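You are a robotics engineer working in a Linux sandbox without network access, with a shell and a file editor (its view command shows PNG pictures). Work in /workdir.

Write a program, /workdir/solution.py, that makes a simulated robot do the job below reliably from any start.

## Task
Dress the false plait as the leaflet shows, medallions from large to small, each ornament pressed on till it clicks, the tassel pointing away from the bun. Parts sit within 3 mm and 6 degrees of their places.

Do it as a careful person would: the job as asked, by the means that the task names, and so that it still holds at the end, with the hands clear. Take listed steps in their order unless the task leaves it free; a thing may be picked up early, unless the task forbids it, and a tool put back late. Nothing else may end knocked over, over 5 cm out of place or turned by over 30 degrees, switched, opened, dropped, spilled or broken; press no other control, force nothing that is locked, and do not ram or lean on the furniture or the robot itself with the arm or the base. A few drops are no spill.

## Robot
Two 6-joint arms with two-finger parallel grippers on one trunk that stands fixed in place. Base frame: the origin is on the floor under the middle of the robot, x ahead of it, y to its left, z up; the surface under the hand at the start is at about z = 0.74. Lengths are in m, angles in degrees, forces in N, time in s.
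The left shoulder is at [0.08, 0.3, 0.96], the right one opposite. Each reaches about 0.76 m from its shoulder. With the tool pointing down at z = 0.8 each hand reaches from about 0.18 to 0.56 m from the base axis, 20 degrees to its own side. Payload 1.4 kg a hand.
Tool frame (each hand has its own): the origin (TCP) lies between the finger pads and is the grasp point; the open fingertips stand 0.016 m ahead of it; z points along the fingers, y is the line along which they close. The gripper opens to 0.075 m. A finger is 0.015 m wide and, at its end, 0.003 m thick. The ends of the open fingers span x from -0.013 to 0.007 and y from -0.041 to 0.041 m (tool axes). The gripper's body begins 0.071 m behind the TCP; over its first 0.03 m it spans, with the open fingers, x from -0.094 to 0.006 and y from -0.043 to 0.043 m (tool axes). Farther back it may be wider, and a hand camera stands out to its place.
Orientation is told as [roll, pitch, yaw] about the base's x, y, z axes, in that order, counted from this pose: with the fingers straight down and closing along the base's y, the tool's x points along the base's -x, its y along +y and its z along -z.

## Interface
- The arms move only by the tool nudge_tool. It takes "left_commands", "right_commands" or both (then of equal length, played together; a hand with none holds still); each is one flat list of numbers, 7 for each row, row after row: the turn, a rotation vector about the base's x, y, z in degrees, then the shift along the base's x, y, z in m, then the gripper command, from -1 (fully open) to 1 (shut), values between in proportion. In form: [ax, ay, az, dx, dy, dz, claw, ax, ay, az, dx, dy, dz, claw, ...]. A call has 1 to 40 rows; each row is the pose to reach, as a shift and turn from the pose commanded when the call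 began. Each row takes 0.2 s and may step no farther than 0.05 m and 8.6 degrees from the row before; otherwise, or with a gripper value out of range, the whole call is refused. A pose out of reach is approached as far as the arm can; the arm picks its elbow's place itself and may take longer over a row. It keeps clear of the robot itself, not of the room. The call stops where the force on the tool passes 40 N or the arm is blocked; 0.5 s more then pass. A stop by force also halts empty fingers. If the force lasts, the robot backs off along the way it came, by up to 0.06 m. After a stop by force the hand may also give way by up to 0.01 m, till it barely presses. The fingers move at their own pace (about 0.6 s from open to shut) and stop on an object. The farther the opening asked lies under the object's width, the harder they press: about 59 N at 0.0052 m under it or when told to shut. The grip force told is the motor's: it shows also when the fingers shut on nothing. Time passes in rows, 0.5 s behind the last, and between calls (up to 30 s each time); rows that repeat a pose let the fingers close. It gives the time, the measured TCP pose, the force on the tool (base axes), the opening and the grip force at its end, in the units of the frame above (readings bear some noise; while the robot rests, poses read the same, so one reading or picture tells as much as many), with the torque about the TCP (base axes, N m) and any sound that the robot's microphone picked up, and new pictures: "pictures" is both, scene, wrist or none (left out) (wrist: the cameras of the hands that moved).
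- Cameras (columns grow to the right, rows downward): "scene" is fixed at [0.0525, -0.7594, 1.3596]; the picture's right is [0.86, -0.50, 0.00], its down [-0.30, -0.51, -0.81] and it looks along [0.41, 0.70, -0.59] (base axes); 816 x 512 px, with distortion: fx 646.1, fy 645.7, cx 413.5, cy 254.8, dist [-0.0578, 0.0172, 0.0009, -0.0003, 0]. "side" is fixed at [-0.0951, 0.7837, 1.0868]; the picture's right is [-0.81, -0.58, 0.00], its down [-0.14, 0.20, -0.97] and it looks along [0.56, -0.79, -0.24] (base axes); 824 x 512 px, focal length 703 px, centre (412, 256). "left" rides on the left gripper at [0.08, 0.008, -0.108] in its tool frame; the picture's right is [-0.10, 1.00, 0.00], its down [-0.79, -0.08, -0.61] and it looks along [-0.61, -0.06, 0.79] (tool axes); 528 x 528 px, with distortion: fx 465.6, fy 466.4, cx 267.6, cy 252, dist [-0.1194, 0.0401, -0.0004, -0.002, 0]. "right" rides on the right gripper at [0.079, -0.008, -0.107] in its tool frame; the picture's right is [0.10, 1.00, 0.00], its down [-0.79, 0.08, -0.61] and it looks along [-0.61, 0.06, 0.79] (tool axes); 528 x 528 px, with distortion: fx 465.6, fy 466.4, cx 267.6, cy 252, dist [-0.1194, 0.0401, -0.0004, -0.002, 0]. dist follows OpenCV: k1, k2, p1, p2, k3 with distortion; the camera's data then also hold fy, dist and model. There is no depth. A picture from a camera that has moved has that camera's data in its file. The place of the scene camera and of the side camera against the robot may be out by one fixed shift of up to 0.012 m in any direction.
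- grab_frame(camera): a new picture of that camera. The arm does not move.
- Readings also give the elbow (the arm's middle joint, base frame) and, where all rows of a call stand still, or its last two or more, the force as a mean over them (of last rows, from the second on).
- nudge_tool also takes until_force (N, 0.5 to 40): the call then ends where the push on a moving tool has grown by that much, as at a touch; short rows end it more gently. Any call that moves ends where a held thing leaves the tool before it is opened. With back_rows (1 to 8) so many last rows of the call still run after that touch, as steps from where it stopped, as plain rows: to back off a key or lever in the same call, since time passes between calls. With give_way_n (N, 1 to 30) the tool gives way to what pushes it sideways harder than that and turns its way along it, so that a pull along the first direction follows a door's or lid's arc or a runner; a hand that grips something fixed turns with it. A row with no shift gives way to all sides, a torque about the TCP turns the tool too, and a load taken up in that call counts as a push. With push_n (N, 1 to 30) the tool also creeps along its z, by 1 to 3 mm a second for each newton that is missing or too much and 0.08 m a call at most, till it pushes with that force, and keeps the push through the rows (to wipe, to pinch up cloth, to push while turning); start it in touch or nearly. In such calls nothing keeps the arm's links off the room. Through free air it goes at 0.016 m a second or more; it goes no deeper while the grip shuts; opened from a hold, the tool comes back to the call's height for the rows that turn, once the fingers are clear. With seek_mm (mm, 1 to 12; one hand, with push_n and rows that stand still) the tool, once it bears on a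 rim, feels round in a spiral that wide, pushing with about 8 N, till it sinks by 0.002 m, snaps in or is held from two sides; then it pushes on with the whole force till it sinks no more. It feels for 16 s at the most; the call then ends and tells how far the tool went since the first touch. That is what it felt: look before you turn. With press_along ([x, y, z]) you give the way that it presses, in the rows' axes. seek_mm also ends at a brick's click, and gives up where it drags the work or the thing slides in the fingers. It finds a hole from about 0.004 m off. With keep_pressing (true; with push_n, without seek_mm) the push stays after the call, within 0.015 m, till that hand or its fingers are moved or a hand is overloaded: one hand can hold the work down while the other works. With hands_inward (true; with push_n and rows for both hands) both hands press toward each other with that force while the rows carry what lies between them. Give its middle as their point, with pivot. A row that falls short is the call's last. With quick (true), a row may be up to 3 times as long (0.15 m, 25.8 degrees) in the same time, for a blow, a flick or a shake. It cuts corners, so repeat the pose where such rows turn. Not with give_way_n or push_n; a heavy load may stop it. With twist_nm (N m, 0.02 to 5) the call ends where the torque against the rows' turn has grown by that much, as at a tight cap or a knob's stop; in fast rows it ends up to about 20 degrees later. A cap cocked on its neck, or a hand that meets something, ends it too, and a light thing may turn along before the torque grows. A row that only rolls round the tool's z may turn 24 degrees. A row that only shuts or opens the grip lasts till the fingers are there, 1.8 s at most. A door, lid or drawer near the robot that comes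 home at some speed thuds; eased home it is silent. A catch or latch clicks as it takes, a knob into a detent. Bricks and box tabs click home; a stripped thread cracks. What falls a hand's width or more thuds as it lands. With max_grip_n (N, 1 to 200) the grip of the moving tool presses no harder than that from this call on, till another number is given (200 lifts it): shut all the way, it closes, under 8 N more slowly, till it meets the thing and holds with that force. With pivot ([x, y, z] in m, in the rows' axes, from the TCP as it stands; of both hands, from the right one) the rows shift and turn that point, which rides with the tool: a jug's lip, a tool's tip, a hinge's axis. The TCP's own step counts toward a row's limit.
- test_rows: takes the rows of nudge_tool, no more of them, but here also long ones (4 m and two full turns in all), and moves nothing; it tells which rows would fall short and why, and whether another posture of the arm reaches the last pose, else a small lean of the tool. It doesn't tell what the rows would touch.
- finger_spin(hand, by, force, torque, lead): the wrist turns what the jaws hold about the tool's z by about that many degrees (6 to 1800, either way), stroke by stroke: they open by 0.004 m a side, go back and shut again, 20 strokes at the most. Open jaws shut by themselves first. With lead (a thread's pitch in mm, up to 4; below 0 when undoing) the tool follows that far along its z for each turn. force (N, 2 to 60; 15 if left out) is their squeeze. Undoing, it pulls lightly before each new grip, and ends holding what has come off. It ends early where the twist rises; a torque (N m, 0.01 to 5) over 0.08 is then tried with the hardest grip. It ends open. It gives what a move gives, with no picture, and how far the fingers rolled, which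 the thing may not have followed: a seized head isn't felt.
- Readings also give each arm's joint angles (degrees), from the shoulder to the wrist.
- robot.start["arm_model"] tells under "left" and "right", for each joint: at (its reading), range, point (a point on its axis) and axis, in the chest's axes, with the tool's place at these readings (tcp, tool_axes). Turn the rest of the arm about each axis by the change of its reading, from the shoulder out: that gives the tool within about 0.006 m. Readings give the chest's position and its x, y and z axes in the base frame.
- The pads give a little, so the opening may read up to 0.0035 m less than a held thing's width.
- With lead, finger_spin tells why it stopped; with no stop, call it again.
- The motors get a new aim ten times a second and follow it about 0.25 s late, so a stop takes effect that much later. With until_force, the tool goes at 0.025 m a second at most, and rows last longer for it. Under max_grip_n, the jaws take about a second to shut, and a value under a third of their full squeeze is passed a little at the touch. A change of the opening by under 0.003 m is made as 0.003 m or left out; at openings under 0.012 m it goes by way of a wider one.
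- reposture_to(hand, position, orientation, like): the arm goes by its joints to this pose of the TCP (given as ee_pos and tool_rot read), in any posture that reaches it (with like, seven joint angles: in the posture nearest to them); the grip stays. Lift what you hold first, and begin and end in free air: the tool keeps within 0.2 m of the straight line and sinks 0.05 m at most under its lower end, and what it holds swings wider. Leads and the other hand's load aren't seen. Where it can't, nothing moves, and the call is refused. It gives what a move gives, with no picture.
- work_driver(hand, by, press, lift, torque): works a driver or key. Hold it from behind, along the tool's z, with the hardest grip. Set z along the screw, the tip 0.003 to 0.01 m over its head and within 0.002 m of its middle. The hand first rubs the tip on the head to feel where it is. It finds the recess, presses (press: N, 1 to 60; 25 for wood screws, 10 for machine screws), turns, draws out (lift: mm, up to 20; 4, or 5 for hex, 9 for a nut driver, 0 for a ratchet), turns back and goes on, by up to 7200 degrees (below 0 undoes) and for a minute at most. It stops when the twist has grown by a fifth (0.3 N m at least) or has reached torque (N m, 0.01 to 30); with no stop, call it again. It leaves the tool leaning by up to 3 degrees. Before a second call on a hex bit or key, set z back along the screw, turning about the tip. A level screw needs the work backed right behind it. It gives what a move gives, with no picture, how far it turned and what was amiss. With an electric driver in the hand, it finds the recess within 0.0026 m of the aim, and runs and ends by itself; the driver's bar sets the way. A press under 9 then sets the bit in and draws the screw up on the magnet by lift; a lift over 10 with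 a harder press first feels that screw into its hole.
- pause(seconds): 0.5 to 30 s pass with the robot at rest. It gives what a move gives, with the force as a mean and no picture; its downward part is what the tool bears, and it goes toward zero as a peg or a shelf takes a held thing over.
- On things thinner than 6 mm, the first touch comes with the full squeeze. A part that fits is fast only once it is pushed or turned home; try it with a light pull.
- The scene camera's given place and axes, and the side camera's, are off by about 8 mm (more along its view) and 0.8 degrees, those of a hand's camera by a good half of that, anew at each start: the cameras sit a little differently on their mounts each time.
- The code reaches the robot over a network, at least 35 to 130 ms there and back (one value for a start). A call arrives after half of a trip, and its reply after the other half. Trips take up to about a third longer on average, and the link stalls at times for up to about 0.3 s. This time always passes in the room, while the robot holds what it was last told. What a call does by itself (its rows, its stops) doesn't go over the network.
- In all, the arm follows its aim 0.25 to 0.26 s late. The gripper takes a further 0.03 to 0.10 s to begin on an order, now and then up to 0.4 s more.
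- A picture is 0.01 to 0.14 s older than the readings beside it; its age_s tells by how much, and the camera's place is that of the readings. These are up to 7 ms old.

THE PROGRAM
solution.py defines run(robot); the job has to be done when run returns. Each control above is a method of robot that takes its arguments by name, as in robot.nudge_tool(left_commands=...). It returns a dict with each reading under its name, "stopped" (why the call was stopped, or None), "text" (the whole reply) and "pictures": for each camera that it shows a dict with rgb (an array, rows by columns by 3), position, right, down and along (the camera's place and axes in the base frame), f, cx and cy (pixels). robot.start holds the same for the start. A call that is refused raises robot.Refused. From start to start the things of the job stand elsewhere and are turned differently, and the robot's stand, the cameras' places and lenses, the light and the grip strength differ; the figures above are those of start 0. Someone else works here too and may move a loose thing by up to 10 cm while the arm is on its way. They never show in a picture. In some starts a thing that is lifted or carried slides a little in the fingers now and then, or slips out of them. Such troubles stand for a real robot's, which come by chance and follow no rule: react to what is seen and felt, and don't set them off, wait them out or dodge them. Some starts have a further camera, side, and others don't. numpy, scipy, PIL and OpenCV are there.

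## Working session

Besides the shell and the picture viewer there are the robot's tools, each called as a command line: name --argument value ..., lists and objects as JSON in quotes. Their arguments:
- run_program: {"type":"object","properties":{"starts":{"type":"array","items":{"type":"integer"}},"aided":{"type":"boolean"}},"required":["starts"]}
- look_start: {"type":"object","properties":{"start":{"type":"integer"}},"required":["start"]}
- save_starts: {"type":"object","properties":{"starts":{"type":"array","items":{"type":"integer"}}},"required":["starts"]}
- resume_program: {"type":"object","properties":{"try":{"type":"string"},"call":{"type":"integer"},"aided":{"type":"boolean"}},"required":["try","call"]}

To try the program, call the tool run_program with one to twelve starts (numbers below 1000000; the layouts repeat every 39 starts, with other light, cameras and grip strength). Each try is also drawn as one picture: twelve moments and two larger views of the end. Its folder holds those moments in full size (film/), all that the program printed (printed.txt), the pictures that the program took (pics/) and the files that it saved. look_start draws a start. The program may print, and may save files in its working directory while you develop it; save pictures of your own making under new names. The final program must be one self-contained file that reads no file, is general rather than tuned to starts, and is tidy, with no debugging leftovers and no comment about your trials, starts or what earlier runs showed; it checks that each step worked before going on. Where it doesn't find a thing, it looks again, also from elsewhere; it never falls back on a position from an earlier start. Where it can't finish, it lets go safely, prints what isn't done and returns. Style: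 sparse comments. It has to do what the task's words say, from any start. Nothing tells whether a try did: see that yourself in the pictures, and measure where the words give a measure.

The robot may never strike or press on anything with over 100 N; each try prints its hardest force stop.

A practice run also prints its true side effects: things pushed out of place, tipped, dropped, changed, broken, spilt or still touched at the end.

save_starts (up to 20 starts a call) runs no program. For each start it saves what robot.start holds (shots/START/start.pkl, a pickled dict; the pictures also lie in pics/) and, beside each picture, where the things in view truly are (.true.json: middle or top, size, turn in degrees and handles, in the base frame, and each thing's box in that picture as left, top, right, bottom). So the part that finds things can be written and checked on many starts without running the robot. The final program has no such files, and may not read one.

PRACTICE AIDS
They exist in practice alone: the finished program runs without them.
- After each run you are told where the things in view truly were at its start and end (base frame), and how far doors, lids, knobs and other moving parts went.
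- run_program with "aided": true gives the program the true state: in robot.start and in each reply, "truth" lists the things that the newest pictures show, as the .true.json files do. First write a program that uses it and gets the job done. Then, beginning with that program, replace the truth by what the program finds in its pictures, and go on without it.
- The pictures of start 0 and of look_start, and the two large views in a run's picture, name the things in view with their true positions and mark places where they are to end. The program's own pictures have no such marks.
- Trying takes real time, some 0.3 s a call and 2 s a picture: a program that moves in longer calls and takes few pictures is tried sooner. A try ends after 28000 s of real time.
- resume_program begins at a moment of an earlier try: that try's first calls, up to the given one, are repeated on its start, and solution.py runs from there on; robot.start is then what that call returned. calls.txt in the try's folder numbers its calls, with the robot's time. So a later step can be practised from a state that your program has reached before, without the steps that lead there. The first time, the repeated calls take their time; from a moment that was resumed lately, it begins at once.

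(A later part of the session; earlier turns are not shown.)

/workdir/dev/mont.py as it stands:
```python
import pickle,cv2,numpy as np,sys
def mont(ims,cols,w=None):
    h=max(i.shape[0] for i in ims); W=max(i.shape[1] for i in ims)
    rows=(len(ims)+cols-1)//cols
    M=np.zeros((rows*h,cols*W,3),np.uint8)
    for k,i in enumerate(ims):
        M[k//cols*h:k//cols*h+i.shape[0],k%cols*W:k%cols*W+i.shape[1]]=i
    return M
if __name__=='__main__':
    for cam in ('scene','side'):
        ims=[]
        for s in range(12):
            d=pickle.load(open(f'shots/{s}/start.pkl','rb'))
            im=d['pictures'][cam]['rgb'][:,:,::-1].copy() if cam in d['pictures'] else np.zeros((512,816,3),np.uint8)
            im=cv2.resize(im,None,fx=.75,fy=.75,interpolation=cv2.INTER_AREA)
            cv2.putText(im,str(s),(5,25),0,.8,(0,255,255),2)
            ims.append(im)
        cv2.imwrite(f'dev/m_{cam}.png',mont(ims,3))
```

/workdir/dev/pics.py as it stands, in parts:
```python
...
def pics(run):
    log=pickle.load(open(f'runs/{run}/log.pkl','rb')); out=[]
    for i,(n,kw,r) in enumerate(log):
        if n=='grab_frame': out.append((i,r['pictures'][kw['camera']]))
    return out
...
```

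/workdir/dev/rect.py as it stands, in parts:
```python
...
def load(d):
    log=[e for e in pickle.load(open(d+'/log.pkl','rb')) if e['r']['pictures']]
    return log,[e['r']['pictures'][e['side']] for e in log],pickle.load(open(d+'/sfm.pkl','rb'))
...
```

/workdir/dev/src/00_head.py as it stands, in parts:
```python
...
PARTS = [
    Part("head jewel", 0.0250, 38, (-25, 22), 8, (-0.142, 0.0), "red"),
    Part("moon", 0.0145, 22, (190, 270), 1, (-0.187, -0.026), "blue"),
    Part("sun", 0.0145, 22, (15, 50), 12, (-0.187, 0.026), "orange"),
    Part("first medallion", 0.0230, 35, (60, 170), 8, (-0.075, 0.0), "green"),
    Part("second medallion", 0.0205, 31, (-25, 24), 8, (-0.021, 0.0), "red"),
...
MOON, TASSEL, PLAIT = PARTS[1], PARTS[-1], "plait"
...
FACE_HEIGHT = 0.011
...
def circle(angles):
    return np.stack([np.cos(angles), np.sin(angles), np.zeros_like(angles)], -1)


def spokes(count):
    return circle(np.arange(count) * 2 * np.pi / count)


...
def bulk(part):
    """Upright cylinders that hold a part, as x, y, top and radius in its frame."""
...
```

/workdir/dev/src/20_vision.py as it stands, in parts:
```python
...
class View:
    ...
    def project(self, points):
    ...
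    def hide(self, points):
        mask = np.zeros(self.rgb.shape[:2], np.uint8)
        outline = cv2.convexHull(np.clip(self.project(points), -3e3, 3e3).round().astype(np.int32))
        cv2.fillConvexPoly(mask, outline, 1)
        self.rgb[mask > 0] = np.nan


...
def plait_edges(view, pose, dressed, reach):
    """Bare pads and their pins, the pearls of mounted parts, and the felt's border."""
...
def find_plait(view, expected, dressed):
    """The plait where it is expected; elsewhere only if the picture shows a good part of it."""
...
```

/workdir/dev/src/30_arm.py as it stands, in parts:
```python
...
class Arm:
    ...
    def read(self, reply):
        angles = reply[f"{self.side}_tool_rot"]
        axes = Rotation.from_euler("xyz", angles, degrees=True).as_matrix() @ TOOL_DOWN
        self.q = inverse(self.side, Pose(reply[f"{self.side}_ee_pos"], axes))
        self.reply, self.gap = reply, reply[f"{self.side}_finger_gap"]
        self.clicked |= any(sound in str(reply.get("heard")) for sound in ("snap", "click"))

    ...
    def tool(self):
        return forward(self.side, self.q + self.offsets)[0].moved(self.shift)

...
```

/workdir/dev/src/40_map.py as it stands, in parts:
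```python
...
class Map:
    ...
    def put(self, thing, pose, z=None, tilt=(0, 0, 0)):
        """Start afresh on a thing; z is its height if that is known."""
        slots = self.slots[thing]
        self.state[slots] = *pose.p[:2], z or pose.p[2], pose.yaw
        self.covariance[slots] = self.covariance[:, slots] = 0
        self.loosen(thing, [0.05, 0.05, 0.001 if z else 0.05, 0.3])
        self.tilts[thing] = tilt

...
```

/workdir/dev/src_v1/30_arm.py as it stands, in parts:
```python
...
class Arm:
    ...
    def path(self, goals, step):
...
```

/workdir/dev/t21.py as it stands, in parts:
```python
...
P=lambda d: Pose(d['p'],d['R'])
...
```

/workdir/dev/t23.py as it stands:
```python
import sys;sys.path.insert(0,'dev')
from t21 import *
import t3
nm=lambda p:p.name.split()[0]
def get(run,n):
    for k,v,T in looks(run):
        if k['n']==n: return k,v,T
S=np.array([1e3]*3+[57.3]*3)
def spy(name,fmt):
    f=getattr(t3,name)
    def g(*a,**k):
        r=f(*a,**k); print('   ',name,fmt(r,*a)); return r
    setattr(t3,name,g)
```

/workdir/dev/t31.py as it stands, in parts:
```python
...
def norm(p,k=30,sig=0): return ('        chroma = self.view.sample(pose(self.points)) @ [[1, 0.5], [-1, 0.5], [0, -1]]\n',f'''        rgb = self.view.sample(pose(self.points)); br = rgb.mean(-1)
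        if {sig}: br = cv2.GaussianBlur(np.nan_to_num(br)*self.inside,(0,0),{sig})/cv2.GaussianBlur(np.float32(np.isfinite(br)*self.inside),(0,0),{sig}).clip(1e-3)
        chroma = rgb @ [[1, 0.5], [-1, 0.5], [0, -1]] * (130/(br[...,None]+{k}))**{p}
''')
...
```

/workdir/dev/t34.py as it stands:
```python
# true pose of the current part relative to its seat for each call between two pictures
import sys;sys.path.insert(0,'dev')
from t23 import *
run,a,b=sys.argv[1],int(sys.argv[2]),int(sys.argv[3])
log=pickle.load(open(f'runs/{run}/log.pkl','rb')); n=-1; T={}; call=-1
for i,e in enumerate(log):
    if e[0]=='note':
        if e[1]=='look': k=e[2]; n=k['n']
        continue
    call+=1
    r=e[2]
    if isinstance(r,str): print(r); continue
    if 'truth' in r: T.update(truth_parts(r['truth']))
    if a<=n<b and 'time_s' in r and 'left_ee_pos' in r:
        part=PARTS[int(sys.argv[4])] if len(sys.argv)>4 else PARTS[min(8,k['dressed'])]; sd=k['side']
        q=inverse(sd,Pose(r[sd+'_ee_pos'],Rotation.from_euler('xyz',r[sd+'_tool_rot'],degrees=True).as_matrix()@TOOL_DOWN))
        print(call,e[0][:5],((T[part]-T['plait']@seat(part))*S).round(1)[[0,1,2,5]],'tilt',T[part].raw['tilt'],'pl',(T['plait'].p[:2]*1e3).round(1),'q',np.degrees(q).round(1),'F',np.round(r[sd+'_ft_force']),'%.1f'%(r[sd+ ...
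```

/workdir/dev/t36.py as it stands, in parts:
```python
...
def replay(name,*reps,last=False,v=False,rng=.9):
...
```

run_program --starts '[1003,2011,3019,4027,5035,6043,7051,8059,9067,10075,11083,12091]' --aided true

```text
start 1003: the program ran to its end; ended at 502 s after 294 calls; force stops 0; side effects: none; picture: runs/021_start1003/film.png
truly, at the start (base frame, m): false plait middle [0.459, -0.044, 0.759], turned -93.0 degrees; large head jewel middle [0.546, -0.451, 0.75], turned -85.0 degrees; sun ornament middle [0.5, 0.271, 0.75], turned -85.0 degrees; moon ornament middle [0.452, -0.374, 0.75], turned -85.0 degrees; large medallion middle [0.578, 0.365, 0.75], turned -85.0 degrees; large medallion middle [0.587, 0.281, 0.75], turned -85.0 degrees; medium medallion middle [0.543, -0.366, 0.75], turned -85.0 degrees; small medallion middle [0.491, 0.36, 0.75], turned -85.0 degrees; small medallion middle [0.537, 0.319, 0.75], turned -85.0 degrees; plait tassel middle [0.466, -0.451, 0.754], turned -85.0 degrees; folded uniform t-shirt middle [0.29, 0.605, 0.771], turned -89.0 degrees; folded uniform t-shirt middle [0.293, 0.609, 0.75], turned -91.0 degrees; drinking spout middle [0.268, -0.63, 0.755], turned 90.0 degrees; jewellery tray middle [0.503, -0.415, 0.745], turned -85.0 degrees; school bottle middle [0.418, -0.68, 0.813], turned -90.0 degrees; screw lid middle [0.323, -0.695, 0.761], turned 90.0 degrees
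truly, at the end (base frame, m): false plait middle [0.46, -0.044, 0.759], turned -92.0 degrees; large head jewel middle [0.466, 0.098, 0.779], turned -92.0 degrees; sun ornament middle [0.494, 0.142, 0.779], turned -93.0 degrees; moon ornament middle [0.442, 0.144, 0.779], turned -93.0 degrees; large medallion middle [0.463, 0.031, 0.779], turned -92.0 degrees; large medallion middle [0.461, -0.023, 0.779], turned -92.0 degrees; medium medallion middle [0.459, -0.072, 0.779], turned -92.0 degrees; small medallion middle [0.457, -0.116, 0.779], turned -92.0 degrees; small medallion middle [0.455, -0.155, 0.779], turned -92.0 degrees; plait tassel middle [0.453, -0.212, 0.782], turned -92.0 degrees; jewellery tray middle [0.503, -0.415, 0.745], turned -85.0 degrees; folded uniform t-shirt middle [0.29, 0.605, 0.771], turned -89.0 degrees; folded uniform t-shirt middle [0.293, 0.609, 0.75], turned -91.0 degrees; jewellery tray middle [0.54, 0.32, 0.745], turned -85.0 degrees; drinking spout middle [0.268, -0.63, 0.755], turned 90.0 degrees; school bottle middle [0.418, -0.68, 0.813], turned -90.0 degrees

start 2011: the program ran to its end; ended at 599 s after 335 calls; force stops 0; side effects: none; picture: runs/021_start2011/film.png
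truly, at the start (base frame, m): false plait middle [0.309, -0.038, 0.759], turned -85.0 degrees; large head jewel middle [0.439, -0.438, 0.75], turned -79.0 degrees; sun ornament middle [0.333, 0.267, 0.75], turned -86.0 degrees; moon ornament middle [0.337, -0.371, 0.75], turned -79.0 degrees; large medallion middle [0.413, 0.36, 0.75], turned -86.0 degrees; large medallion middle [0.42, 0.275, 0.75], turned -86.0 degrees; medium medallion middle [0.428, -0.354, 0.75], turned -79.0 degrees; small medallion middle [0.326, 0.357, 0.75], turned -86.0 degrees; small medallion middle [0.371, 0.315, 0.75], turned -86.0 degrees; plait tassel middle [0.359, -0.446, 0.754], turned -79.0 degrees; jewellery tray middle [0.374, 0.315, 0.745], turned -86.0 degrees; jewellery tray middle [0.392, -0.406, 0.745], turned -79.0 degrees; school bottle middle [0.268, -0.68, 0.813], turned -90.0 degrees; drinking spout middle [0.118, -0.63, 0.755], turned 90.0 degrees; screw lid middle [0.173, -0.695, 0.761], turned 90.0 degrees; plait leaflet middle [0.52, -0.062, 0.873], turned -93.0 degrees
truly, at the end (base frame, m): false plait middle [0.309, -0.038, 0.759], turned -85.0 degrees; large head jewel middle [0.296, 0.103, 0.779], turned -85.0 degrees; sun ornament middle [0.318, 0.15, 0.779], turned -85.0 degrees; moon ornament middle [0.266, 0.145, 0.779], turned -85.0 degrees; large medallion middle [0.302, 0.036, 0.779], turned -85.0 degrees; large medallion middle [0.307, -0.017, 0.779], turned -85.0 degrees; medium medallion middle [0.312, -0.066, 0.779], turned -85.0 degrees; small medallion middle [0.316, -0.11, 0.779], turned -85.0 degrees; small medallion middle [0.319, -0.149, 0.779], turned -84.0 degrees; plait tassel middle [0.325, -0.207, 0.782], turned -84.0 degrees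; jewellery tray middle [0.374, 0.315, 0.745], turned -86.0 degrees; jewellery tray middle [0.392, -0.406, 0.745], turned -79.0 degrees; folded uniform t-shirt middle [0.14, 0.605, 0.771], turned -89.0 degrees; school bottle middle [0.268, -0.68, 0.813], turned -90.0 degrees; folded uniform t-shirt middle [0.143, 0.609, 0.75], turned -91.0 degrees; drinking spout middle [0.118, -0.63, 0.755], turned 90.0 degrees
Setback c140 the second medallion is not where it was
Setback c198 the third medallion has moved
Setback c298 stopped in row 7 (right hand): the held thing left the tool; the commanded pose is now the measured one

start 3019: the program ran to its end; ended at 562 s after 337 calls; force stops 0; side effects: none; picture: runs/021_start3019/film.png
truly, at the start (base frame, m): false plait middle [0.474, -0.099, 0.759], turned -91.0 degrees; large head jewel middle [0.583, -0.478, 0.75], turned -89.0 degrees; sun ornament middle [0.459, 0.203, 0.75], turned -93.0 degrees; moon ornament middle [0.495, -0.395, 0.75], turned -89.0 degrees; large medallion middle [0.55, 0.285, 0.75], turned -93.0 degrees; large medallion middle [0.547, 0.2, 0.75], turned -93.0 degrees; medium medallion middle [0.587, -0.393, 0.75], turned -89.0 degrees; small medallion middle [0.464, 0.293, 0.75], turned -93.0 degrees; small medallion middle [0.503, 0.246, 0.75], turned -93.0 degrees; plait tassel middle [0.503, -0.472, 0.754], turned -89.0 degrees; jewellery tray middle [0.506, 0.246, 0.745], turned -93.0 degrees; drinking spout middle [0.268, -0.68, 0.755], turned 90.0 degrees; jewellery tray middle [0.543, -0.439, 0.745], turned -89.0 degrees; school bottle middle [0.418, -0.73, 0.813], turned -90.0 degrees; screw lid middle [0.323, -0.745, 0.761], turned 90.0 degrees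; dust cap middle [0.218, -0.755, 0.764], turned 90.0 degrees
truly, at the end (base frame, m): false plait middle [0.474, -0.099, 0.759], turned -91.0 degrees; large head jewel middle [0.476, 0.042, 0.779], turned -91.0 degrees; sun ornament middle [0.503, 0.087, 0.779], turned -91.0 degrees; moon ornament middle [0.451, 0.088, 0.779], turned -91.0 degrees; large medallion middle [0.475, -0.024, 0.779], turned -91.0 degrees; large medallion middle [0.474, -0.078, 0.779], turned -91.0 degrees; medium medallion middle [0.473, -0.127, 0.779], turned -91.0 degrees; small medallion middle [0.473, -0.171, 0.779], turned -90.0 degrees; small medallion middle [0.472, -0.21, 0.779], turned -91.0 degrees; plait tassel middle [0.471, -0.268, 0.782], turned -91.0 degrees; folded uniform t-shirt middle [0.29, 0.555, 0.771], turned -89.0 degrees; folded uniform t-shirt middle [0.293, 0.559, 0.75], turned -91.0 degrees; jewellery tray middle [0.506, 0.246, 0.745], turned -93.0 degrees; jewellery tray middle [0.543, -0.439, 0.745], turned -89.0 degrees; drinking spout middle [0.268, -0.68, 0.755], turned 90.0 degrees; school bottle middle [0.418, -0.73, 0.813], turned -90.0 degrees

start 4027: the program ran to its end; ended at 633 s after 369 calls; force stops 0; side effects: none; picture: runs/021_start4027/film.png
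truly, at the start (base frame, m): false plait middle [0.461, -0.156, 0.759], turned -89.0 degrees; large head jewel middle [0.561, -0.546, 0.75], turned -90.0 degrees; sun ornament middle [0.447, 0.147, 0.75], turned -94.0 degrees; moon ornament middle [0.474, -0.461, 0.75], turned -90.0 degrees; large medallion middle [0.54, 0.227, 0.75], turned -94.0 degrees; large medallion middle [0.535, 0.142, 0.75], turned -94.0 degrees; medium medallion middle [0.566, -0.461, 0.75], turned -90.0 degrees; small medallion middle [0.453, 0.237, 0.75], turned -94.0 degrees; small medallion middle [0.492, 0.189, 0.75], turned -94.0 degrees; plait tassel middle [0.481, -0.539, 0.754], turned -90.0 degrees; folded uniform t-shirt middle [0.29, 0.505, 0.771], turned -89.0 degrees; folded uniform t-shirt middle [0.293, 0.509, 0.75], turned -91.0 degrees; drinking spout middle [0.268, -0.73, 0.755], turned 90.0 degrees; jewellery tray middle [0.521, -0.506, 0.745], turned -90.0 degrees; school bottle middle [0.418, -0.78, 0.813], turned -90.0 degrees; dust cap middle [0.218, -0.805, 0.764], turned 90.0 degrees
truly, at the end (base frame, m): false plait middle [0.461, -0.156, 0.759], turned -89.0 degrees; large head jewel middle [0.459, -0.014, 0.779], turned -90.0 degrees; sun ornament middle [0.485, 0.031, 0.779], turned -90.0 degrees; moon ornament middle [0.433, 0.03, 0.779], turned -89.0 degrees; large medallion middle [0.46, -0.081, 0.779], turned -89.0 degrees; large medallion middle [0.461, -0.135, 0.779], turned -89.0 degrees; medium medallion middle [0.462, -0.184, 0.779], turned -90.0 degrees; small medallion middle [0.462, -0.228, 0.779], turned -89.0 degrees; small medallion middle [0.463, -0.267, 0.779], turned -89.0 degrees; plait tassel middle [0.464, -0.325, 0.782], turned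 -89.0 degrees; folded uniform t-shirt middle [0.29, 0.505, 0.771], turned -89.0 degrees; folded uniform t-shirt middle [0.293, 0.509, 0.75], turned -91.0 degrees; jewellery tray middle [0.521, -0.506, 0.745], turned -90.0 degrees; jewellery tray middle [0.495, 0.188, 0.745], turned -94.0 degrees; drinking spout middle [0.268, -0.73, 0.755], turned 90.0 degrees; plait leaflet middle [0.659, -0.147, 0.873], turned -86.0 degrees
Setback c87 the sun has moved
Setback c277 the plait does not seem to lie flat

start 5035: the program ran to its end; ended at 623 s after 358 calls; force stops 0; side effects: none; picture: runs/021_start5035/film.png
truly, at the start (base frame, m): false plait middle [0.513, -0.16, 0.759], turned -88.0 degrees; large head jewel middle [0.576, -0.547, 0.75], turned -87.0 degrees; sun ornament middle [0.522, 0.141, 0.75], turned -86.0 degrees; moon ornament middle [0.485, -0.466, 0.75], turned -87.0 degrees; large medallion middle [0.603, 0.233, 0.75], turned -86.0 degrees; large medallion middle [0.61, 0.149, 0.75], turned -86.0 degrees; medium medallion middle [0.577, -0.461, 0.75], turned -87.0 degrees; small medallion middle [0.516, 0.231, 0.75], turned -86.0 degrees; small medallion middle [0.561, 0.188, 0.75], turned -86.0 degrees; plait tassel middle [0.496, -0.544, 0.754], turned -87.0 degrees; folded uniform t-shirt middle [0.34, 0.505, 0.771], turned -89.0 degrees; folded uniform t-shirt middle [0.343, 0.509, 0.75], turned -91.0 degrees; jewellery tray middle [0.534, -0.509, 0.745], turned -87.0 degrees; school bottle middle [0.468, -0.78, 0.813], turned -90.0 degrees; jewellery tray middle [0.564, 0.189, 0.745], turned -86.0 degrees
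truly, at the end (base frame, m): false plait middle [0.513, -0.159, 0.759], turned -88.0 degrees; large head jewel middle [0.509, -0.017, 0.779], turned -88.0 degrees; sun ornament middle [0.533, 0.029, 0.779], turned -88.0 degrees; moon ornament middle [0.481, 0.027, 0.779], turned -88.0 degrees; large medallion middle [0.511, -0.084, 0.779], turned -88.0 degrees; large medallion middle [0.512, -0.138, 0.779], turned -89.0 degrees; medium medallion middle [0.514, -0.187, 0.779], turned -88.0 degrees; small medallion middle [0.515, -0.231, 0.779], turned -88.0 degrees; small medallion middle [0.516, -0.27, 0.779], turned -88.0 degrees; plait tassel middle [0.518, -0.328, 0.782], turned -88.0 degrees; folded uniform t-shirt middle [0.34, 0.505, 0.771], turned -89.0 degrees; folded uniform t-shirt middle [0.343, 0.509, 0.75], turned -91.0 degrees; jewellery tray middle [0.534, -0.509, 0.745], turned -87.0 degrees; jewellery tray middle [0.564, 0.189, 0.745], turned -86.0 degrees
Setback c62 the plait does not seem to lie flat

start 6043: the program ran to its end; ended at 621 s after 357 calls; force stops 0; side effects: none; picture: runs/021_start6043/film.png
truly, at the start (base frame, m): false plait middle [0.433, 0.044, 0.759], turned -90.0 degrees; large head jewel middle [0.582, -0.357, 0.75], turned -91.0 degrees; sun ornament middle [0.48, 0.371, 0.75], turned -94.0 degrees; moon ornament middle [0.496, -0.27, 0.75], turned -91.0 degrees; large medallion middle [0.572, 0.453, 0.75], turned -94.0 degrees; large medallion middle [0.568, 0.368, 0.75], turned -94.0 degrees; medium medallion middle [0.588, -0.272, 0.75], turned -91.0 degrees; small medallion middle [0.486, 0.461, 0.75], turned -94.0 degrees; small medallion middle [0.525, 0.414, 0.75], turned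 -94.0 degrees; plait tassel middle [0.502, -0.348, 0.754], turned -91.0 degrees; school bottle middle [0.368, -0.58, 0.813], turned -90.0 degrees; jewellery tray middle [0.528, 0.414, 0.745], turned -94.0 degrees; jewellery tray middle [0.542, -0.316, 0.745], turned -91.0 degrees; bottle boot middle [0.258, -0.71, 0.753], turned -90.0 degrees; folded uniform t-shirt middle [0.24, 0.705, 0.771], turned -89.0 degrees; plait leaflet middle [0.613, 0.074, 0.873], turned -91.0 degrees
truly, at the end (base frame, m): false plait middle [0.434, 0.045, 0.759], turned -90.0 degrees; large head jewel middle [0.432, 0.187, 0.779], turned -89.0 degrees; sun ornament middle [0.458, 0.232, 0.779], turned -90.0 degrees; moon ornament middle [0.406, 0.232, 0.779], turned -89.0 degrees; large medallion middle [0.433, 0.12, 0.779], turned -90.0 degrees; large medallion middle [0.433, 0.066, 0.779], turned -89.0 degrees; medium medallion middle [0.434, 0.017, 0.779], turned -89.0 degrees; small medallion middle [0.434, -0.027, 0.779], turned -89.0 degrees; small medallion middle [0.434, -0.066, 0.779], turned -90.0 degrees; plait tassel middle [0.435, -0.124, 0.782], turned -90.0 degrees; school bottle middle [0.368, -0.58, 0.813], turned -90.0 degrees; drinking spout middle [0.218, -0.53, 0.755], turned 90.0 degrees; screw lid middle [0.273, -0.595, 0.761], turned 90.0 degrees; jewellery tray middle [0.528, 0.414, 0.745], turned -94.0 degrees; jewellery tray middle [0.542, -0.316, 0.745], turned -91.0 degrees; dust cap middle [0.168, -0.605, 0.764], turned 90.0 degrees

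start 7051: the program ran to its end; ended at 599 s after 361 calls; force stops 0; side effects: none; picture: runs/021_start7051/film.png
truly, at the start (base frame, m): false plait middle [0.493, 0.009, 0.759], turned -93.0 degrees; large head jewel middle [0.56, -0.384, 0.75], turned -89.0 degrees; sun ornament middle [0.528, 0.32, 0.75], turned -97.0 degrees; moon ornament middle [0.471, -0.301, 0.75], turned -89.0 degrees; large medallion middle [0.625, 0.395, 0.75], turned -97.0 degrees; large medallion middle [0.616, 0.311, 0.75], turned -97.0 degrees; medium medallion middle [0.563, -0.299, 0.75], turned -89.0 degrees; small medallion middle [0.539, 0.409, 0.75], turned -97.0 degrees; small medallion middle [0.575, 0.359, 0.75], turned -97.0 degrees; plait tassel middle [0.48, -0.379, 0.754], turned -89.0 degrees; folded uniform t-shirt middle [0.29, 0.655, 0.771], turned -89.0 degrees; folded uniform t-shirt middle [0.293, 0.659, 0.75], turned -91.0 degrees; drinking spout middle [0.268, -0.58, 0.755], turned 90.0 degrees; school bottle middle [0.418, -0.63, 0.813], turned -90.0 degrees; screw lid middle [0.323, -0.645, 0.761], turned 90.0 degrees; jewellery tray middle [0.519, -0.345, 0.745], turned -89.0 degrees
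truly, at the end (base frame, m): false plait middle [0.493, 0.01, 0.759], turned -93.0 degrees; large head jewel middle [0.501, 0.152, 0.779], turned -94.0 degrees; sun ornament middle [0.529, 0.195, 0.779], turned -93.0 degrees; moon ornament middle [0.477, 0.198, 0.779], turned -93.0 degrees; large medallion middle [0.497, 0.085, 0.779], turned -93.0 degrees; large medallion middle [0.494, 0.031, 0.779], turned -93.0 degrees; medium medallion middle [0.491, -0.018, 0.779], turned -93.0 degrees; small medallion middle [0.489, -0.062, 0.779], turned -94.0 degrees; small medallion middle [0.487, -0.101, 0.779], turned -93.0 degrees; plait tassel middle [0.484, -0.159, 0.782], turned -93.0 degrees; drinking spout middle [0.268, -0.58, 0.755], turned 90.0 degrees; jewellery tray middle [0.519, -0.345, 0.745], turned -89.0 degrees; school bottle middle [0.418, -0.63, 0.813], turned -90.0 degrees; folded uniform t-shirt middle [0.29, 0.655, 0.771], turned -89.0 degrees; screw lid middle [0.323, -0.645, 0.761], turned 90.0 degrees; dust cap middle [0.218, -0.655, 0.764], turned 90.0 degrees
Setback c140 the sun is not where it was

start 8059: the program ran to its end; ended at 500 s after 302 calls; force stops 0; side effects: none; picture: runs/021_start8059/film.png
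truly, at the start (base frame, m): false plait middle [0.329, -0.06, 0.759], turned -84.0 degrees; large head jewel middle [0.458, -0.458, 0.75], turned -89.0 degrees; sun ornament middle [0.324, 0.28, 0.75], turned -91.0 degrees; moon ornament middle [0.37, -0.375, 0.75], turned -89.0 degrees; large medallion middle [0.413, 0.365, 0.75], turned -91.0 degrees; large medallion middle [0.412, 0.28, 0.75], turned -91.0 degrees; medium medallion middle [0.462, -0.373, 0.75], turned -89.0 degrees; small medallion middle [0.326, 0.37, 0.75], turned -91.0 degrees; small medallion middle [0.367, 0.324, 0.75], turned -91.0 degrees; plait tassel middle [0.378, -0.453, 0.754], turned -89.0 degrees; jewellery tray middle [0.37, 0.324, 0.745], turned -91.0 degrees; jewellery tray middle [0.417, -0.419, 0.745], turned -89.0 degrees; school bottle middle [0.268, -0.68, 0.813], turned -90.0 degrees; drinking spout middle [0.118, -0.63, 0.755], turned 90.0 degrees; plait leaflet middle [0.531, -0.033, 0.873], turned -89.0 degrees; dust cap middle [0.068, -0.705, 0.764], turned 90.0 degrees
truly, at the end (base frame, m): false plait middle [0.33, -0.059, 0.759], turned -84.0 degrees; large head jewel middle [0.316, 0.082, 0.779], turned -84.0 degrees; sun ornament middle [0.337, 0.129, 0.779], turned -84.0 degrees; moon ornament middle [0.285, 0.124, 0.779], turned -84.0 degrees; large medallion middle [0.323, 0.015, 0.779], turned -85.0 degrees; large medallion middle [0.328, -0.038, 0.779], turned -84.0 degrees; medium medallion middle [0.333, -0.087, 0.779], turned -84.0 degrees; small medallion middle [0.338, -0.131, 0.779], turned -84.0 degrees; small medallion middle [0.342, -0.17, 0.779], turned -84.0 degrees; plait tassel middle [0.347, -0.227, 0.782], turned -84.0 degrees;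 jewellery tray middle [0.37, 0.324, 0.745], turned -91.0 degrees; jewellery tray middle [0.417, -0.419, 0.745], turned -89.0 degrees; school bottle middle [0.268, -0.68, 0.813], turned -90.0 degrees; folded uniform t-shirt middle [0.14, 0.605, 0.771], turned -89.0 degrees; drinking spout middle [0.118, -0.63, 0.755], turned 90.0 degrees; plait leaflet middle [0.531, -0.033, 0.873], turned -89.0 degrees

start 9067: the program ran to its end; ended at 485 s after 277 calls; force stops 0; side effects: none; picture: runs/021_start9067/film.png
truly, at the start (base frame, m): false plait middle [0.415, 0.002, 0.759], turned -94.0 degrees; large head jewel middle [0.516, -0.403, 0.75], turned -96.0 degrees; sun ornament middle [0.431, 0.325, 0.75], turned -93.0 degrees; moon ornament middle [0.437, -0.31, 0.75], turned -96.0 degrees; large medallion middle [0.522, 0.407, 0.75], turned -93.0 degrees; large medallion middle [0.519, 0.322, 0.75], turned -93.0 degrees; medium medallion middle [0.529, -0.319, 0.75], turned -96.0 degrees; small medallion middle [0.436, 0.414, 0.75], turned -93.0 degrees; small medallion middle [0.476, 0.368, 0.75], turned -93.0 degrees; plait tassel middle [0.437, -0.388, 0.754], turned -96.0 degrees; folded uniform t-shirt middle [0.24, 0.655, 0.771], turned -89.0 degrees; folded uniform t-shirt middle [0.243, 0.659, 0.75], turned -91.0 degrees; jewellery tray middle [0.48, -0.36, 0.745], turned -96.0 degrees; school bottle middle [0.368, -0.63, 0.813], turned -90.0 degrees; drinking spout middle [0.218, -0.58, 0.755], turned 90.0 degrees; screw lid middle [0.273, -0.645, 0.761], turned 90.0 degrees
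truly, at the end (base frame, m): false plait middle [0.415, 0.001, 0.759], turned -94.0 degrees; large head jewel middle [0.424, 0.143, 0.779], turned -94.0 degrees; sun ornament middle [0.453, 0.186, 0.779], turned -94.0 degrees; moon ornament middle [0.401, 0.19, 0.779], turned -94.0 degrees; large medallion middle [0.42, 0.076, 0.779], turned -94.0 degrees; large medallion middle [0.417, 0.022, 0.779], turned -94.0 degrees; medium medallion middle [0.414, -0.027, 0.779], turned -93.0 degrees; small medallion middle [0.411, -0.071, 0.779], turned -94.0 degrees; small medallion middle [0.408, -0.109, 0.779], turned -94.0 degrees; plait tassel middle [0.405, -0.167, 0.782], turned -93.0 degrees; jewellery tray middle [0.479, 0.367, 0.745], turned -93.0 degrees; jewellery tray middle [0.48, -0.36, 0.745], turned -96.0 degrees; drinking spout middle [0.218, -0.58, 0.755], turned 90.0 degrees; school bottle middle [0.368, -0.63, 0.813], turned -90.0 degrees; screw lid middle [0.273, -0.645, 0.761], turned 90.0 degrees; folded uniform t-shirt middle [0.24, 0.655, 0.771], turned -89.0 degrees

start 10075: the program ran to its end; ended at 505 s after 295 calls; force stops 0; side effects: none; picture: runs/021_start10075/film.png
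truly, at the start (base frame, m): false plait middle [0.314, -0.092, 0.759], turned -86.0 degrees; large head jewel middle [0.388, -0.511, 0.75], turned -94.0 degrees; sun ornament middle [0.282, 0.21, 0.75], turned -90.0 degrees; moon ornament middle [0.308, -0.42, 0.75], turned -94.0 degrees; large medallion middle [0.369, 0.296, 0.75], turned -90.0 degrees; large medallion middle [0.37, 0.211, 0.75], turned -90.0 degrees; medium medallion middle [0.399, -0.426, 0.75], turned -94.0 degrees; small medallion middle [0.282, 0.3, 0.75], turned -90.0 degrees; small medallion middle [0.324, 0.254, 0.75], turned -90.0 degrees; plait tassel middle [0.309, -0.498, 0.754], turned -94.0 degrees; jewellery tray middle [0.327, 0.254, 0.745], turned -90.0 degrees; jewellery tray middle [0.351, -0.468, 0.745], turned -94.0 degrees; drinking spout middle [0.118, -0.68, 0.755], turned 90.0 degrees; screw lid middle [0.173, -0.745, 0.761], turned 90.0 degrees; plait leaflet middle [0.522, -0.119, 0.873], turned -94.0 degrees; dust cap middle [0.068, -0.755, 0.764], turned 90.0 degrees
truly, at the end (base frame, m): false plait middle [0.315, -0.092, 0.759], turned -86.0 degrees; large head jewel middle [0.305, 0.05, 0.779], turned -86.0 degrees; sun ornament middle [0.328, 0.096, 0.779], turned -86.0 degrees; moon ornament middle [0.276, 0.093, 0.779], turned -85.0 degrees; large medallion middle [0.31, -0.017, 0.779], turned -86.0 degrees; large medallion middle [0.314, -0.071, 0.779], turned -86.0 degrees; medium medallion middle [0.317, -0.12, 0.779], turned -86.0 degrees; small medallion middle [0.32, -0.164, 0.779], turned -86.0 degrees; small medallion middle [0.323, -0.203, 0.779], turned -87.0 degrees; plait tassel middle [0.328, -0.261, 0.782], turned -86.0 degrees; jewellery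 tray middle [0.351, -0.468, 0.745], turned -94.0 degrees; jewellery tray middle [0.327, 0.254, 0.745], turned -90.0 degrees; folded uniform t-shirt middle [0.14, 0.555, 0.771], turned -89.0 degrees; folded uniform t-shirt middle [0.143, 0.559, 0.75], turned -91.0 degrees; plait leaflet middle [0.522, -0.119, 0.873], turned -94.0 degrees; school bottle middle [0.268, -0.73, 0.813], turned -90.0 degrees

start 11083: the program ran to its end; ended at 499 s after 295 calls; force stops 0; side effects: none; picture: runs/021_start11083/film.png
truly, at the start (base frame, m): false plait middle [0.405, -0.095, 0.759], turned -90.0 degrees; large head jewel middle [0.509, -0.507, 0.75], turned -93.0 degrees; sun ornament middle [0.425, 0.214, 0.75], turned -93.0 degrees; moon ornament middle [0.427, -0.417, 0.75], turned -93.0 degrees; large medallion middle [0.517, 0.297, 0.75], turned -93.0 degrees; large medallion middle [0.513, 0.212, 0.75], turned -93.0 degrees; medium medallion middle [0.518, -0.422, 0.75], turned -93.0 degrees; small medallion middle [0.43, 0.304, 0.75], turned -93.0 degrees; small medallion middle [0.47, 0.257, 0.75], turned -93.0 degrees; plait tassel middle [0.429, -0.496, 0.754], turned -93.0 degrees; folded uniform t-shirt middle [0.19, 0.555, 0.771], turned -89.0 degrees; folded uniform t-shirt middle [0.193, 0.559, 0.75], turned -91.0 degrees; jewellery tray middle [0.471, -0.465, 0.745], turned -93.0 degrees; school bottle middle [0.318, -0.73, 0.813], turned -90.0 degrees; drinking spout middle [0.168, -0.68, 0.755], turned 90.0 degrees; screw lid middle [0.223, -0.745, 0.761], turned 90.0 degrees
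truly, at the end (base frame, m): false plait middle [0.405, -0.094, 0.759], turned -89.0 degrees; large head jewel middle [0.404, 0.048, 0.779], turned -89.0 degrees; sun ornament middle [0.43, 0.093, 0.779], turned -89.0 degrees; moon ornament middle [0.378, 0.093, 0.779], turned -89.0 degrees; large medallion middle [0.405, -0.019, 0.779], turned -90.0 degrees; large medallion middle [0.405, -0.073, 0.779], turned -89.0 degrees; medium medallion middle [0.406, -0.122, 0.779], turned -89.0 degrees; small medallion middle [0.406, -0.166, 0.779], turned -90.0 degrees; small medallion middle [0.406, -0.205, 0.779], turned -90.0 degrees; plait tassel middle [0.407, -0.263, 0.782], turned -89.0 degrees; folded uniform t-shirt middle [0.19, 0.555, 0.771], turned -89.0 degrees; jewellery tray middle [0.471, -0.465, 0.745], turned -93.0 degrees; folded uniform t-shirt middle [0.193, 0.559, 0.75], turned -91.0 degrees; jewellery tray middle [0.473, 0.257, 0.745], turned -93.0 degrees; school bottle middle [0.318, -0.73, 0.813], turned -90.0 degrees; drinking spout middle [0.168, -0.68, 0.755], turned 90.0 degrees

start 12091: the program ran to its end; ended at 551 s after 307 calls; force stops 0; side effects: none; picture: runs/021_start12091/film.png
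truly, at the start (base frame, m): false plait middle [0.321, -0.107, 0.759], turned 86.0 degrees; large head jewel middle [0.47, -0.505, 0.75], turned -100.0 degrees; sun ornament middle [0.34, 0.203, 0.75], turned -80.0 degrees; moon ornament middle [0.4, -0.406, 0.75], turned -100.0 degrees; large medallion middle [0.411, 0.304, 0.75], turned -80.0 degrees; large medallion middle [0.426, 0.22, 0.75], turned -80.0 degrees; medium medallion middle [0.49, -0.422, 0.75], turned -100.0 degrees; small medallion middle [0.325, 0.292, 0.75], turned -80.0 degrees; small medallion middle [0.374, 0.255, 0.75], turned -80.0 degrees; plait tassel middle [0.392, -0.484, 0.754], turned -100.0 degrees; jewellery tray middle [0.377, 0.255, 0.745], turned -80.0 degrees; jewellery tray middle [0.438, -0.459, 0.745], turned -100.0 degrees; school bottle middle [0.268, -0.73, 0.813], turned -90.0 degrees; plait leaflet middle [0.528, -0.1, 0.873], turned -90.0 degrees
truly, at the end (base frame, m): false plait middle [0.32, -0.107, 0.759], turned 86.0 degrees; large head jewel middle [0.31, -0.248, 0.779], turned -94.0 degrees; sun ornament middle [0.281, -0.291, 0.779], turned -94.0 degrees; moon ornament middle [0.333, -0.295, 0.779], turned 86.0 degrees; large medallion middle [0.315, -0.181, 0.779], turned -94.0 degrees; large medallion middle [0.319, -0.127, 0.779], turned -94.0 degrees; medium medallion middle [0.322, -0.079, 0.779], turned -94.0 degrees; small medallion middle [0.326, -0.035, 0.779], turned -94.0 degrees; small medallion middle [0.328, 0.004, 0.779], turned -93.0 degrees; plait tassel middle [0.333, 0.062, 0.782], turned 86.0 degrees; jewellery tray middle [0.377, 0.255, 0.745], turned -80.0 degrees; jewellery tray middle [0.438, -0.459, 0.745], turned -100.0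 degrees; folded uniform t-shirt middle [0.14, 0.555, 0.771], turned -89.0 degrees; plait leaflet middle [0.528, -0.1, 0.873], turned -90.0 degrees; school bottle middle [0.268, -0.73, 0.813], turned -90.0 degrees; screw lid middle [0.173, -0.745, 0.761], turned 90.0 degrees
Setback c81 the sun is not where it was
```

```bash
cd /workdir; cat > dev/summ.sh <<'E'
#!/bin/bash
# summ.sh PREFIX : setbacks with context
cd /workdir
for d in runs/$1*; do echo "== $d"; grep -B${2:-1} -A${3:-2} -E "^(Setback|No click|Not fin)" $d/out.txt | grep -v '^$' | sed 's/ off \[.*\] / /; s/  */ /g' | cut -c1-150; done
E
chmod +x dev/summ.sh; dev/summ.sh 021 3 2 | grep -v '^--'
```

```text
== runs/021_start1003
== runs/021_start10075
== runs/021_start11083
== runs/021_start12091
plan sun call 76 right [84. 27. 0.] None
#22 see sun 0.84 jump [-7.4 1.2 7.2 1.5 0. 6.3] res [ 0. 2.2 -2. ] 
#23
Setback c81 the sun is not where it was
#24 see sun 0.98 jump [ 2.1 -1.9 -2.9 0.4 -0.4 -94. ] res [-1.6 0.3 2.8] 
plan sun call 84 left [-17. 20. 0.] [0.34 0.08 0.77]
== runs/021_start2011
true first [-0.3 -0.4 0.2 0. 0. 0. ] 0
plan second call 137 right [-34. 12. -0.] None
#34
Setback c140 the second medallion is not where it was
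#35#36#37#38#39#40#41#42#43#44#45 see second 0.97 jump [ 24.6 716.5 -56.1 0.3 -0.4 83.2] res [-0.6 -0.4 1. ] 
plan second call 163 left [-71. 20. -0.] None
#52 see third 0.95 jump [ 1.6 -0.3 -4.4 -0.7 0.1 0.1] res [-1. -1.7 2.3] 
#53 see third 0.97 jump [ 0.3 -53. -1.1 -0.8 0.1 1.6] res [-0.3 -0.2 0.5] 
Setback c198 the third medallion has moved
plan third call 198 right [-32. 12. 0.] None
#54 see third 0.95 jump [-0.6 -3.4 -1.2 -1. 0.5 -0.3] res [-0.6 0.4 1.1] 
 settle [ 0.2 -0.6 2. ] -> [-0.4 0.5 -0.5] 2
 ! stopped in row 7 (right hand): the held thing left the tool; the commanded pose is now the measured one
Setback c298 stopped in row 7 (right hand): the held thing left the tool; the commanded pose is now the measured one
#74 see tassel 0.96 jump [ -4.1 -2.2 -66. -1.1 -0.9 13.9] res [-0.9 -0.1 1.9] 
plan tassel call 302 right [99. 4. 0.] None
== runs/021_start3019
== runs/021_start4027
#22 see sun 0.98 jump [ 2.4 -1.9 -0.3 0.1 -0.5 0.4] res [-0.6 0.4 0.8] 
#23 see sun 0.98 jump [-12.6 49.8 -1.6 -0.1 -0.1 2. ] res [-0.4 0.1 0.5] 
Setback c87 the sun has moved
plan sun call 87 left [-2. 20. 0.] None
#24 see sun 0.98 jump [0.1 1.1 0.1 0.3 0.1 0.1] res [ 0. -0. -0.1] 
 see plait 74.00 jump [-0.4 0.1 0.1 -0.1 -0.4 -0.2] res [ 0.1 -0.1 0.1] 
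#63 held change [-0.1 0. 0.1 0.1 -0.1 0.1] pinch in part [-0.1 -0.3 -3.4] gap -1.2
Setback c277 the plait does not seem to lie flat
plan fifth call 281 left [25. 20. 0.] [ 0.42 -0.1 0.77]
#64 see fifth 0.94 jump [ 1.7 1.8 -0.6 0.6 0.1 0. ] res [-0. -0. 0.] 
== runs/021_start5035
 see plait 33.00 jump [-0.5 2.3 1. -0.1 -0.1 0.2] res [ 0. -0.2 -0.1] 
#18 held change [ 0.1 0.1 -0.1 -0.1 -0.1 -0. ] pinch in part [ 0.6 -0.4 -3.9] gap -1.3
Setback c62 the plait does not seem to lie flat
plan moon call 66 right [ 4. 27. 0.] None
#19 see moon 0.98 jump [ 0.8 -1.2 -1.6 -0. 0.8 -0.3] res [ 0.1 0. -0.1] 
== runs/021_start6043
== runs/021_start7051
plan sun call 136 left [-7. 20. 0.] None
#32 see sun 0.98 jump [-1.4 -0.1 0.9 0.1 -0.9 0.1] res [ 0.7 -0.1 -0.7] 
#33
Setback c140 the sun is not where it was
#34 see sun 0.97 jump [27.7 -8.5 -0.1 0.8 -1. 88.2] res [-0. 0. 0.] 
 see second 0.96 jump new res [-1. 0.1 1.1] 
== runs/021_start8059
== runs/021_start9067
```

```bash
cd /workdir; grep -m3 -B3 "see second" runs/021_start2011/out.txt | head -5 | cut -c1-120; cat dev/pics.py; cat > dev/mp.py <<'E'
# mp.py scale run:n run:n ... -> dev/a.png
import sys,pickle,cv2,numpy as np
sc=float(sys.argv[1]); ims=[]; cache={}
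for a in sys.argv[2:]:
    run,ns=a.split(':')
    if run not in cache: cache[run]=[list(e[2]['pictures'].values())[0]['rgb'] for e in pickle.load(open(f'/workdir/runs/{run}/log.pkl','rb')) if e[0]=='grab_frame']
    for n in ns.split(','):
        im=cv2.resize(cache[run][int(n)][...,::-1],None,fx=sc,fy=sc,interpolation=cv2.INTER_AREA).copy()
        cv2.putText(im,run[9:]+'#'+n,(4,im.shape[0]-6),0,.55,(0,255,255),2); ims.append(im)
w=min(len(ims),max(1,int(1500/ims[0].shape[1])))
while len(ims)%w: ims.append(0*ims[0])
cv2.imwrite('/workdir/dev/a.png',np.vstack([np.hstack(ims[i:i+w]) for i in range(0,len(ims),w)]))
E
python3 dev/mp.py .68 021_start12091:22,23 021_start7051:33 021_start4027:63 021_start5035:18 021_start2011:7,73,74
```

```text
#6  see plait 175.00 jump [ 8.5  2.4 -1.3 -0.9  0.4 -0.5] res [-0.2 -0.2  0.1] off [ 0.3 -0.4 -0.1 -0.2  0.5  1. ] [-3. 
#7  see head 0.97 jump new res [-1.8  0.2  2.4] off [ 0.3 -0.4 -0.1 -0.2  0.6  0.9] [-3. -6. -3.] 
  see moon 0.96 jump new res [-3.  -1.1  7.4] off [ 0.3 -0.4 -0.2 -0.2  0.6  0.9] [-3. -6. -2.] 
  see second 0.95 jump new res [-0.  0.  0.] off [ 0.3 -0.4 -0.2 -0.2  0.7  0.9] [-3. -6. -2.] 
--
import sys,pickle,cv2,numpy as np;sys.path.insert(0,'dev')
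from mont import mont
def pics(run):
    log=pickle.load(open(f'runs/{run}/log.pkl','rb')); out=[]
    for i,(n,kw,r) in enumerate(log):
        if n=='grab_frame': out.append((i,r['pictures'][kw['camera']]))
    return out
if __name__=='__main__':
    P=pics(sys.argv[1]); sel=eval('np.r_['+sys.argv[2]+']') if len(sys.argv)>2 else range(len(P))
    sc=float(sys.argv[3]) if len(sys.argv)>3 else .75
    ims=[]
    for k in sel:
        if k>=len(P): break
        im=cv2.resize(P[k][1]['rgb'][:,:,::-1].copy(),None,fx=sc,fy=sc,interpolation=cv2.INTER_AREA if sc<1 else cv2.INTER_CUBIC); cv2.putText(im,f'{k%len(P)}/{P[k][0]}',(4,im.shape[0]-8),0,.7,(0,255,255),2); ims.append(im)
    print(len(P)); cv2.imwrite('dev/a.png',mont(ims,min(len(ims),int(1600/(528*sc)))))
```

View /workdir/dev/a.png

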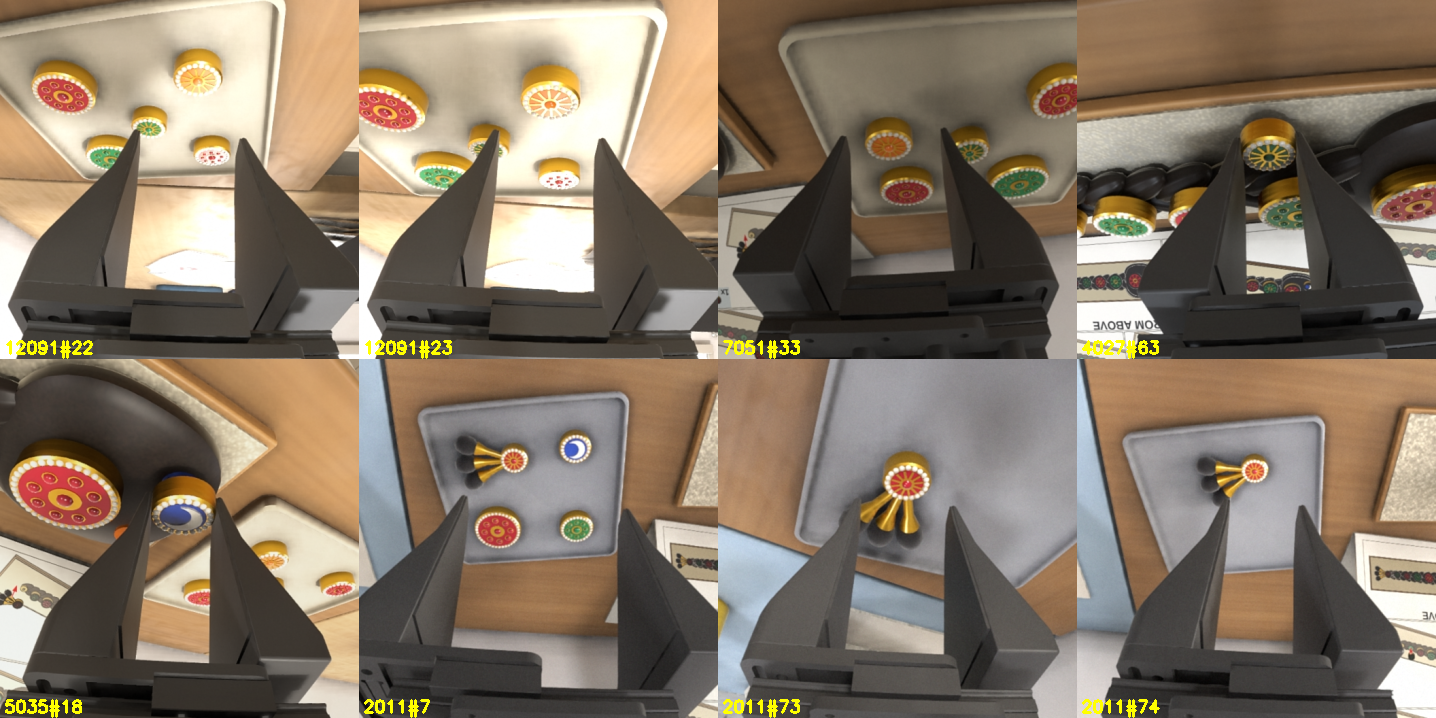

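```bash
cd /workdir; cat > dev/stat.py <<'E'
import sys,glob,re,numpy as np
np.set_printoptions(precision=1,suppress=True,linewidth=200)
vec=lambda l:[np.array(x.split(),float) for x in re.findall(r'\[([^\]]*)\]',l)]
PR=[];TR=[];MF=[];Z=[]
for d in sorted(sum((glob.glob(f'/workdir/runs/{a}*') for a in sys.argv[1:]),[])):
    part=''; L=open(d+'/out.txt').read().split('\n'); n=0
    for i,l in enumerate(L):
        if l.startswith('plan'): part=l.split()[1]
        if 'held change' in l:
            c,p=vec(l)
            if np.linalg.norm(c[:3])>2 or np.linalg.norm(c[3:])>3.5: print(d[18:],part,l.split()[0],c,p,l.split()[-1])
        if l.startswith('  press'): PR.append(vec(l)[0]); Z.append(vec(L[i-1])[1] if 'settle' in L[i-1] else np.zeros(3)); n+=1
        if l.startswith('true'):
            v=vec(l)[0]; v[5]=(v[5]+(h:=180 if part in('moon','tassel') else 15 if part in('sun','fifth') else 22.5))%(2*h)-h; TR.append(v)
            if abs(v[5])>2: print(d[18:],l)
        if 'misfit' in l: MF.append([float(l.split()[1]),float(l.split()[3])])
    if n!=9: print(d,'presses',n)
for k,x in dict(before=Z,press=PR,true=TR,misfit=MF).items():
    if len(x): print(k,len(x),'sd',np.std(x,0),'max',np.abs(x).max(0))
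E
python3 dev/stat.py 021; python3 dev/t34.py 021_start2011 73 74 | tail -7 | cut -c1-60,110-
```

```text
before 108 sd [0.5 0.6 0.8] max [1.4 1.5 5.2]
press 108 sd [0.7 0.7 0.8] max [2.7 2.4 2.1]
true 108 sd [0.4 0.7 0.  0.  0.  0.5] max [1.  2.1 0.2 0.  0.  1. ]
misfit 108 sd [0.4 0.3] max [2.1 0.9]
295 nudge [  33.1 -238.9  -27.8    6. ] tilt 0 pl [309. -39. 0. -1.] 42.6 
296 nudge [  33.1 -238.9  -27.8    6. ] tilt 0 pl [309. -39. 1.  0.] 42.6 
297 nudge [  33.1 -238.9  -27.8    6. ] tilt 0 pl [309. -39. 1. -0.] 24.5 
298 nudge [  18.6 -203.4  -27.8   19. ] tilt 0 pl [309. -39.-0. -0.] 0.0 
299 nudge [  18.6 -203.4  -27.8   19. ] tilt 0 pl [309. -39. 0.  1.] 33.0 
300 nudge [  18.6 -203.4  -27.8   19. ] tilt 0 pl [309. -39.-0.  0.] 33.0 
301 nudge [  18.6 -203.4  -27.8   19. ] tilt 0 pl [309. -39.-0. -0.] 33.0 
```

```bash
cd /workdir; cat > dev/t33.py <<'E'
import sys;sys.path.insert(0,'dev')
from t23 import *
ims=[]
for a in sys.argv[1:]:
    run,n=a.split(':')
    k,v,T=get(run,int(n)); part=PARTS[min(8,k['dressed'])]; tool=P(k['tool'])
    if k['hold']:
        for x,y,top,radius in bulk(part):
            rim=spokes(24)*(radius+.001); v.hide((tool@P(k['hold']))(np.vstack([rim+[x,y,top],rim+[x,y,-FACE_HEIGHT]])))
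    e=P(k['map']['plait']); D=PARTS[:k['dressed']]
    s=find_plait(v,e,D)
    im=cv2.resize(np.nan_to_num(v.rgb).astype(np.uint8)[...,::-1],None,fx=1.4,fy=1.4)
    if s:
        st,b=plait_edges(v,s.pose,D,2); print(((s.pose-e)*S).round(1),s.support,[len(x.points) for x in st+[b]],np.sqrt(np.diag(s.covariance))*S)
    for pose,c in [(e,(0,255,0))]+([(s.pose,(0,0,255))] if s else []):
        st,b=plait_edges(v,pose,D,9)
        for x in st+[b]:
            for p in v.project(pose(x.points)): cv2.circle(im,tuple((p*1.4).round().astype(int)),1,c,-1)
    ims.append(im[:480])
cv2.imwrite('dev/a.png',np.hstack(ims))
E
python3 dev/t33.py 021_start4027:63 021_start5035:18
cat > dev/t38.py <<'E'
import sys;sys.path.insert(0,'dev')
from t36 import *
for z in (.001,.003,.02): replay('z%g'%z,('0.001 if z else 0.05',f'(0.001 if thing is PLAIT else {z}) if z else 0.05'),last=True)
E
python3 dev/t38.py
```

```text
[ 1.1 -0.3  0.7  0.2 -2.4  0.1] 56 [11, 0, 0, 6, 5, 20, 0, 0, 0, 24] [0.18 0.08 0.1  0.08 0.21 0.13]
[ 2.2 -0.4 -3.3  1.5 -2.8  0.7] 23 [16, 0, 0, 0, 0, 0, 0, 0, 0, 8] [1.12 0.17 0.87 0.3  0.26 0.34]
z0.001     click med [-0.09  0.14  0.45] sd [0.96 0.67 0.78] mad [0.64 0.66 0.74] bring1P:2.82 bring2P:1.47 bring3P:0.86 held:1.55 misfit1P:1.06 pick1:4.07 pick2:1.93 views1P:1.94 views2P:5.88
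z0.003     click med [-0.24  0.15  0.53] sd [0.97 0.67 0.83] mad [0.71 0.66 0.85] bring1P:2.70 bring2P:1.45 bring3P:0.85 held:1.57 misfit1P:1.06 pick1:6.02 pick2:2.21 views1P:1.82 views2P:5.88
z0.02      click med [0.01 0.14 0.4 ] sd [0.9  0.67 0.79] mad [0.76 0.67 0.81] bring1P:2.56 bring2P:1.46 bring3P:0.85 held:1.55 misfit1P:1.02 pick1:3.74 pick2:1.55 views1P:1.93 views2P:5.88
```

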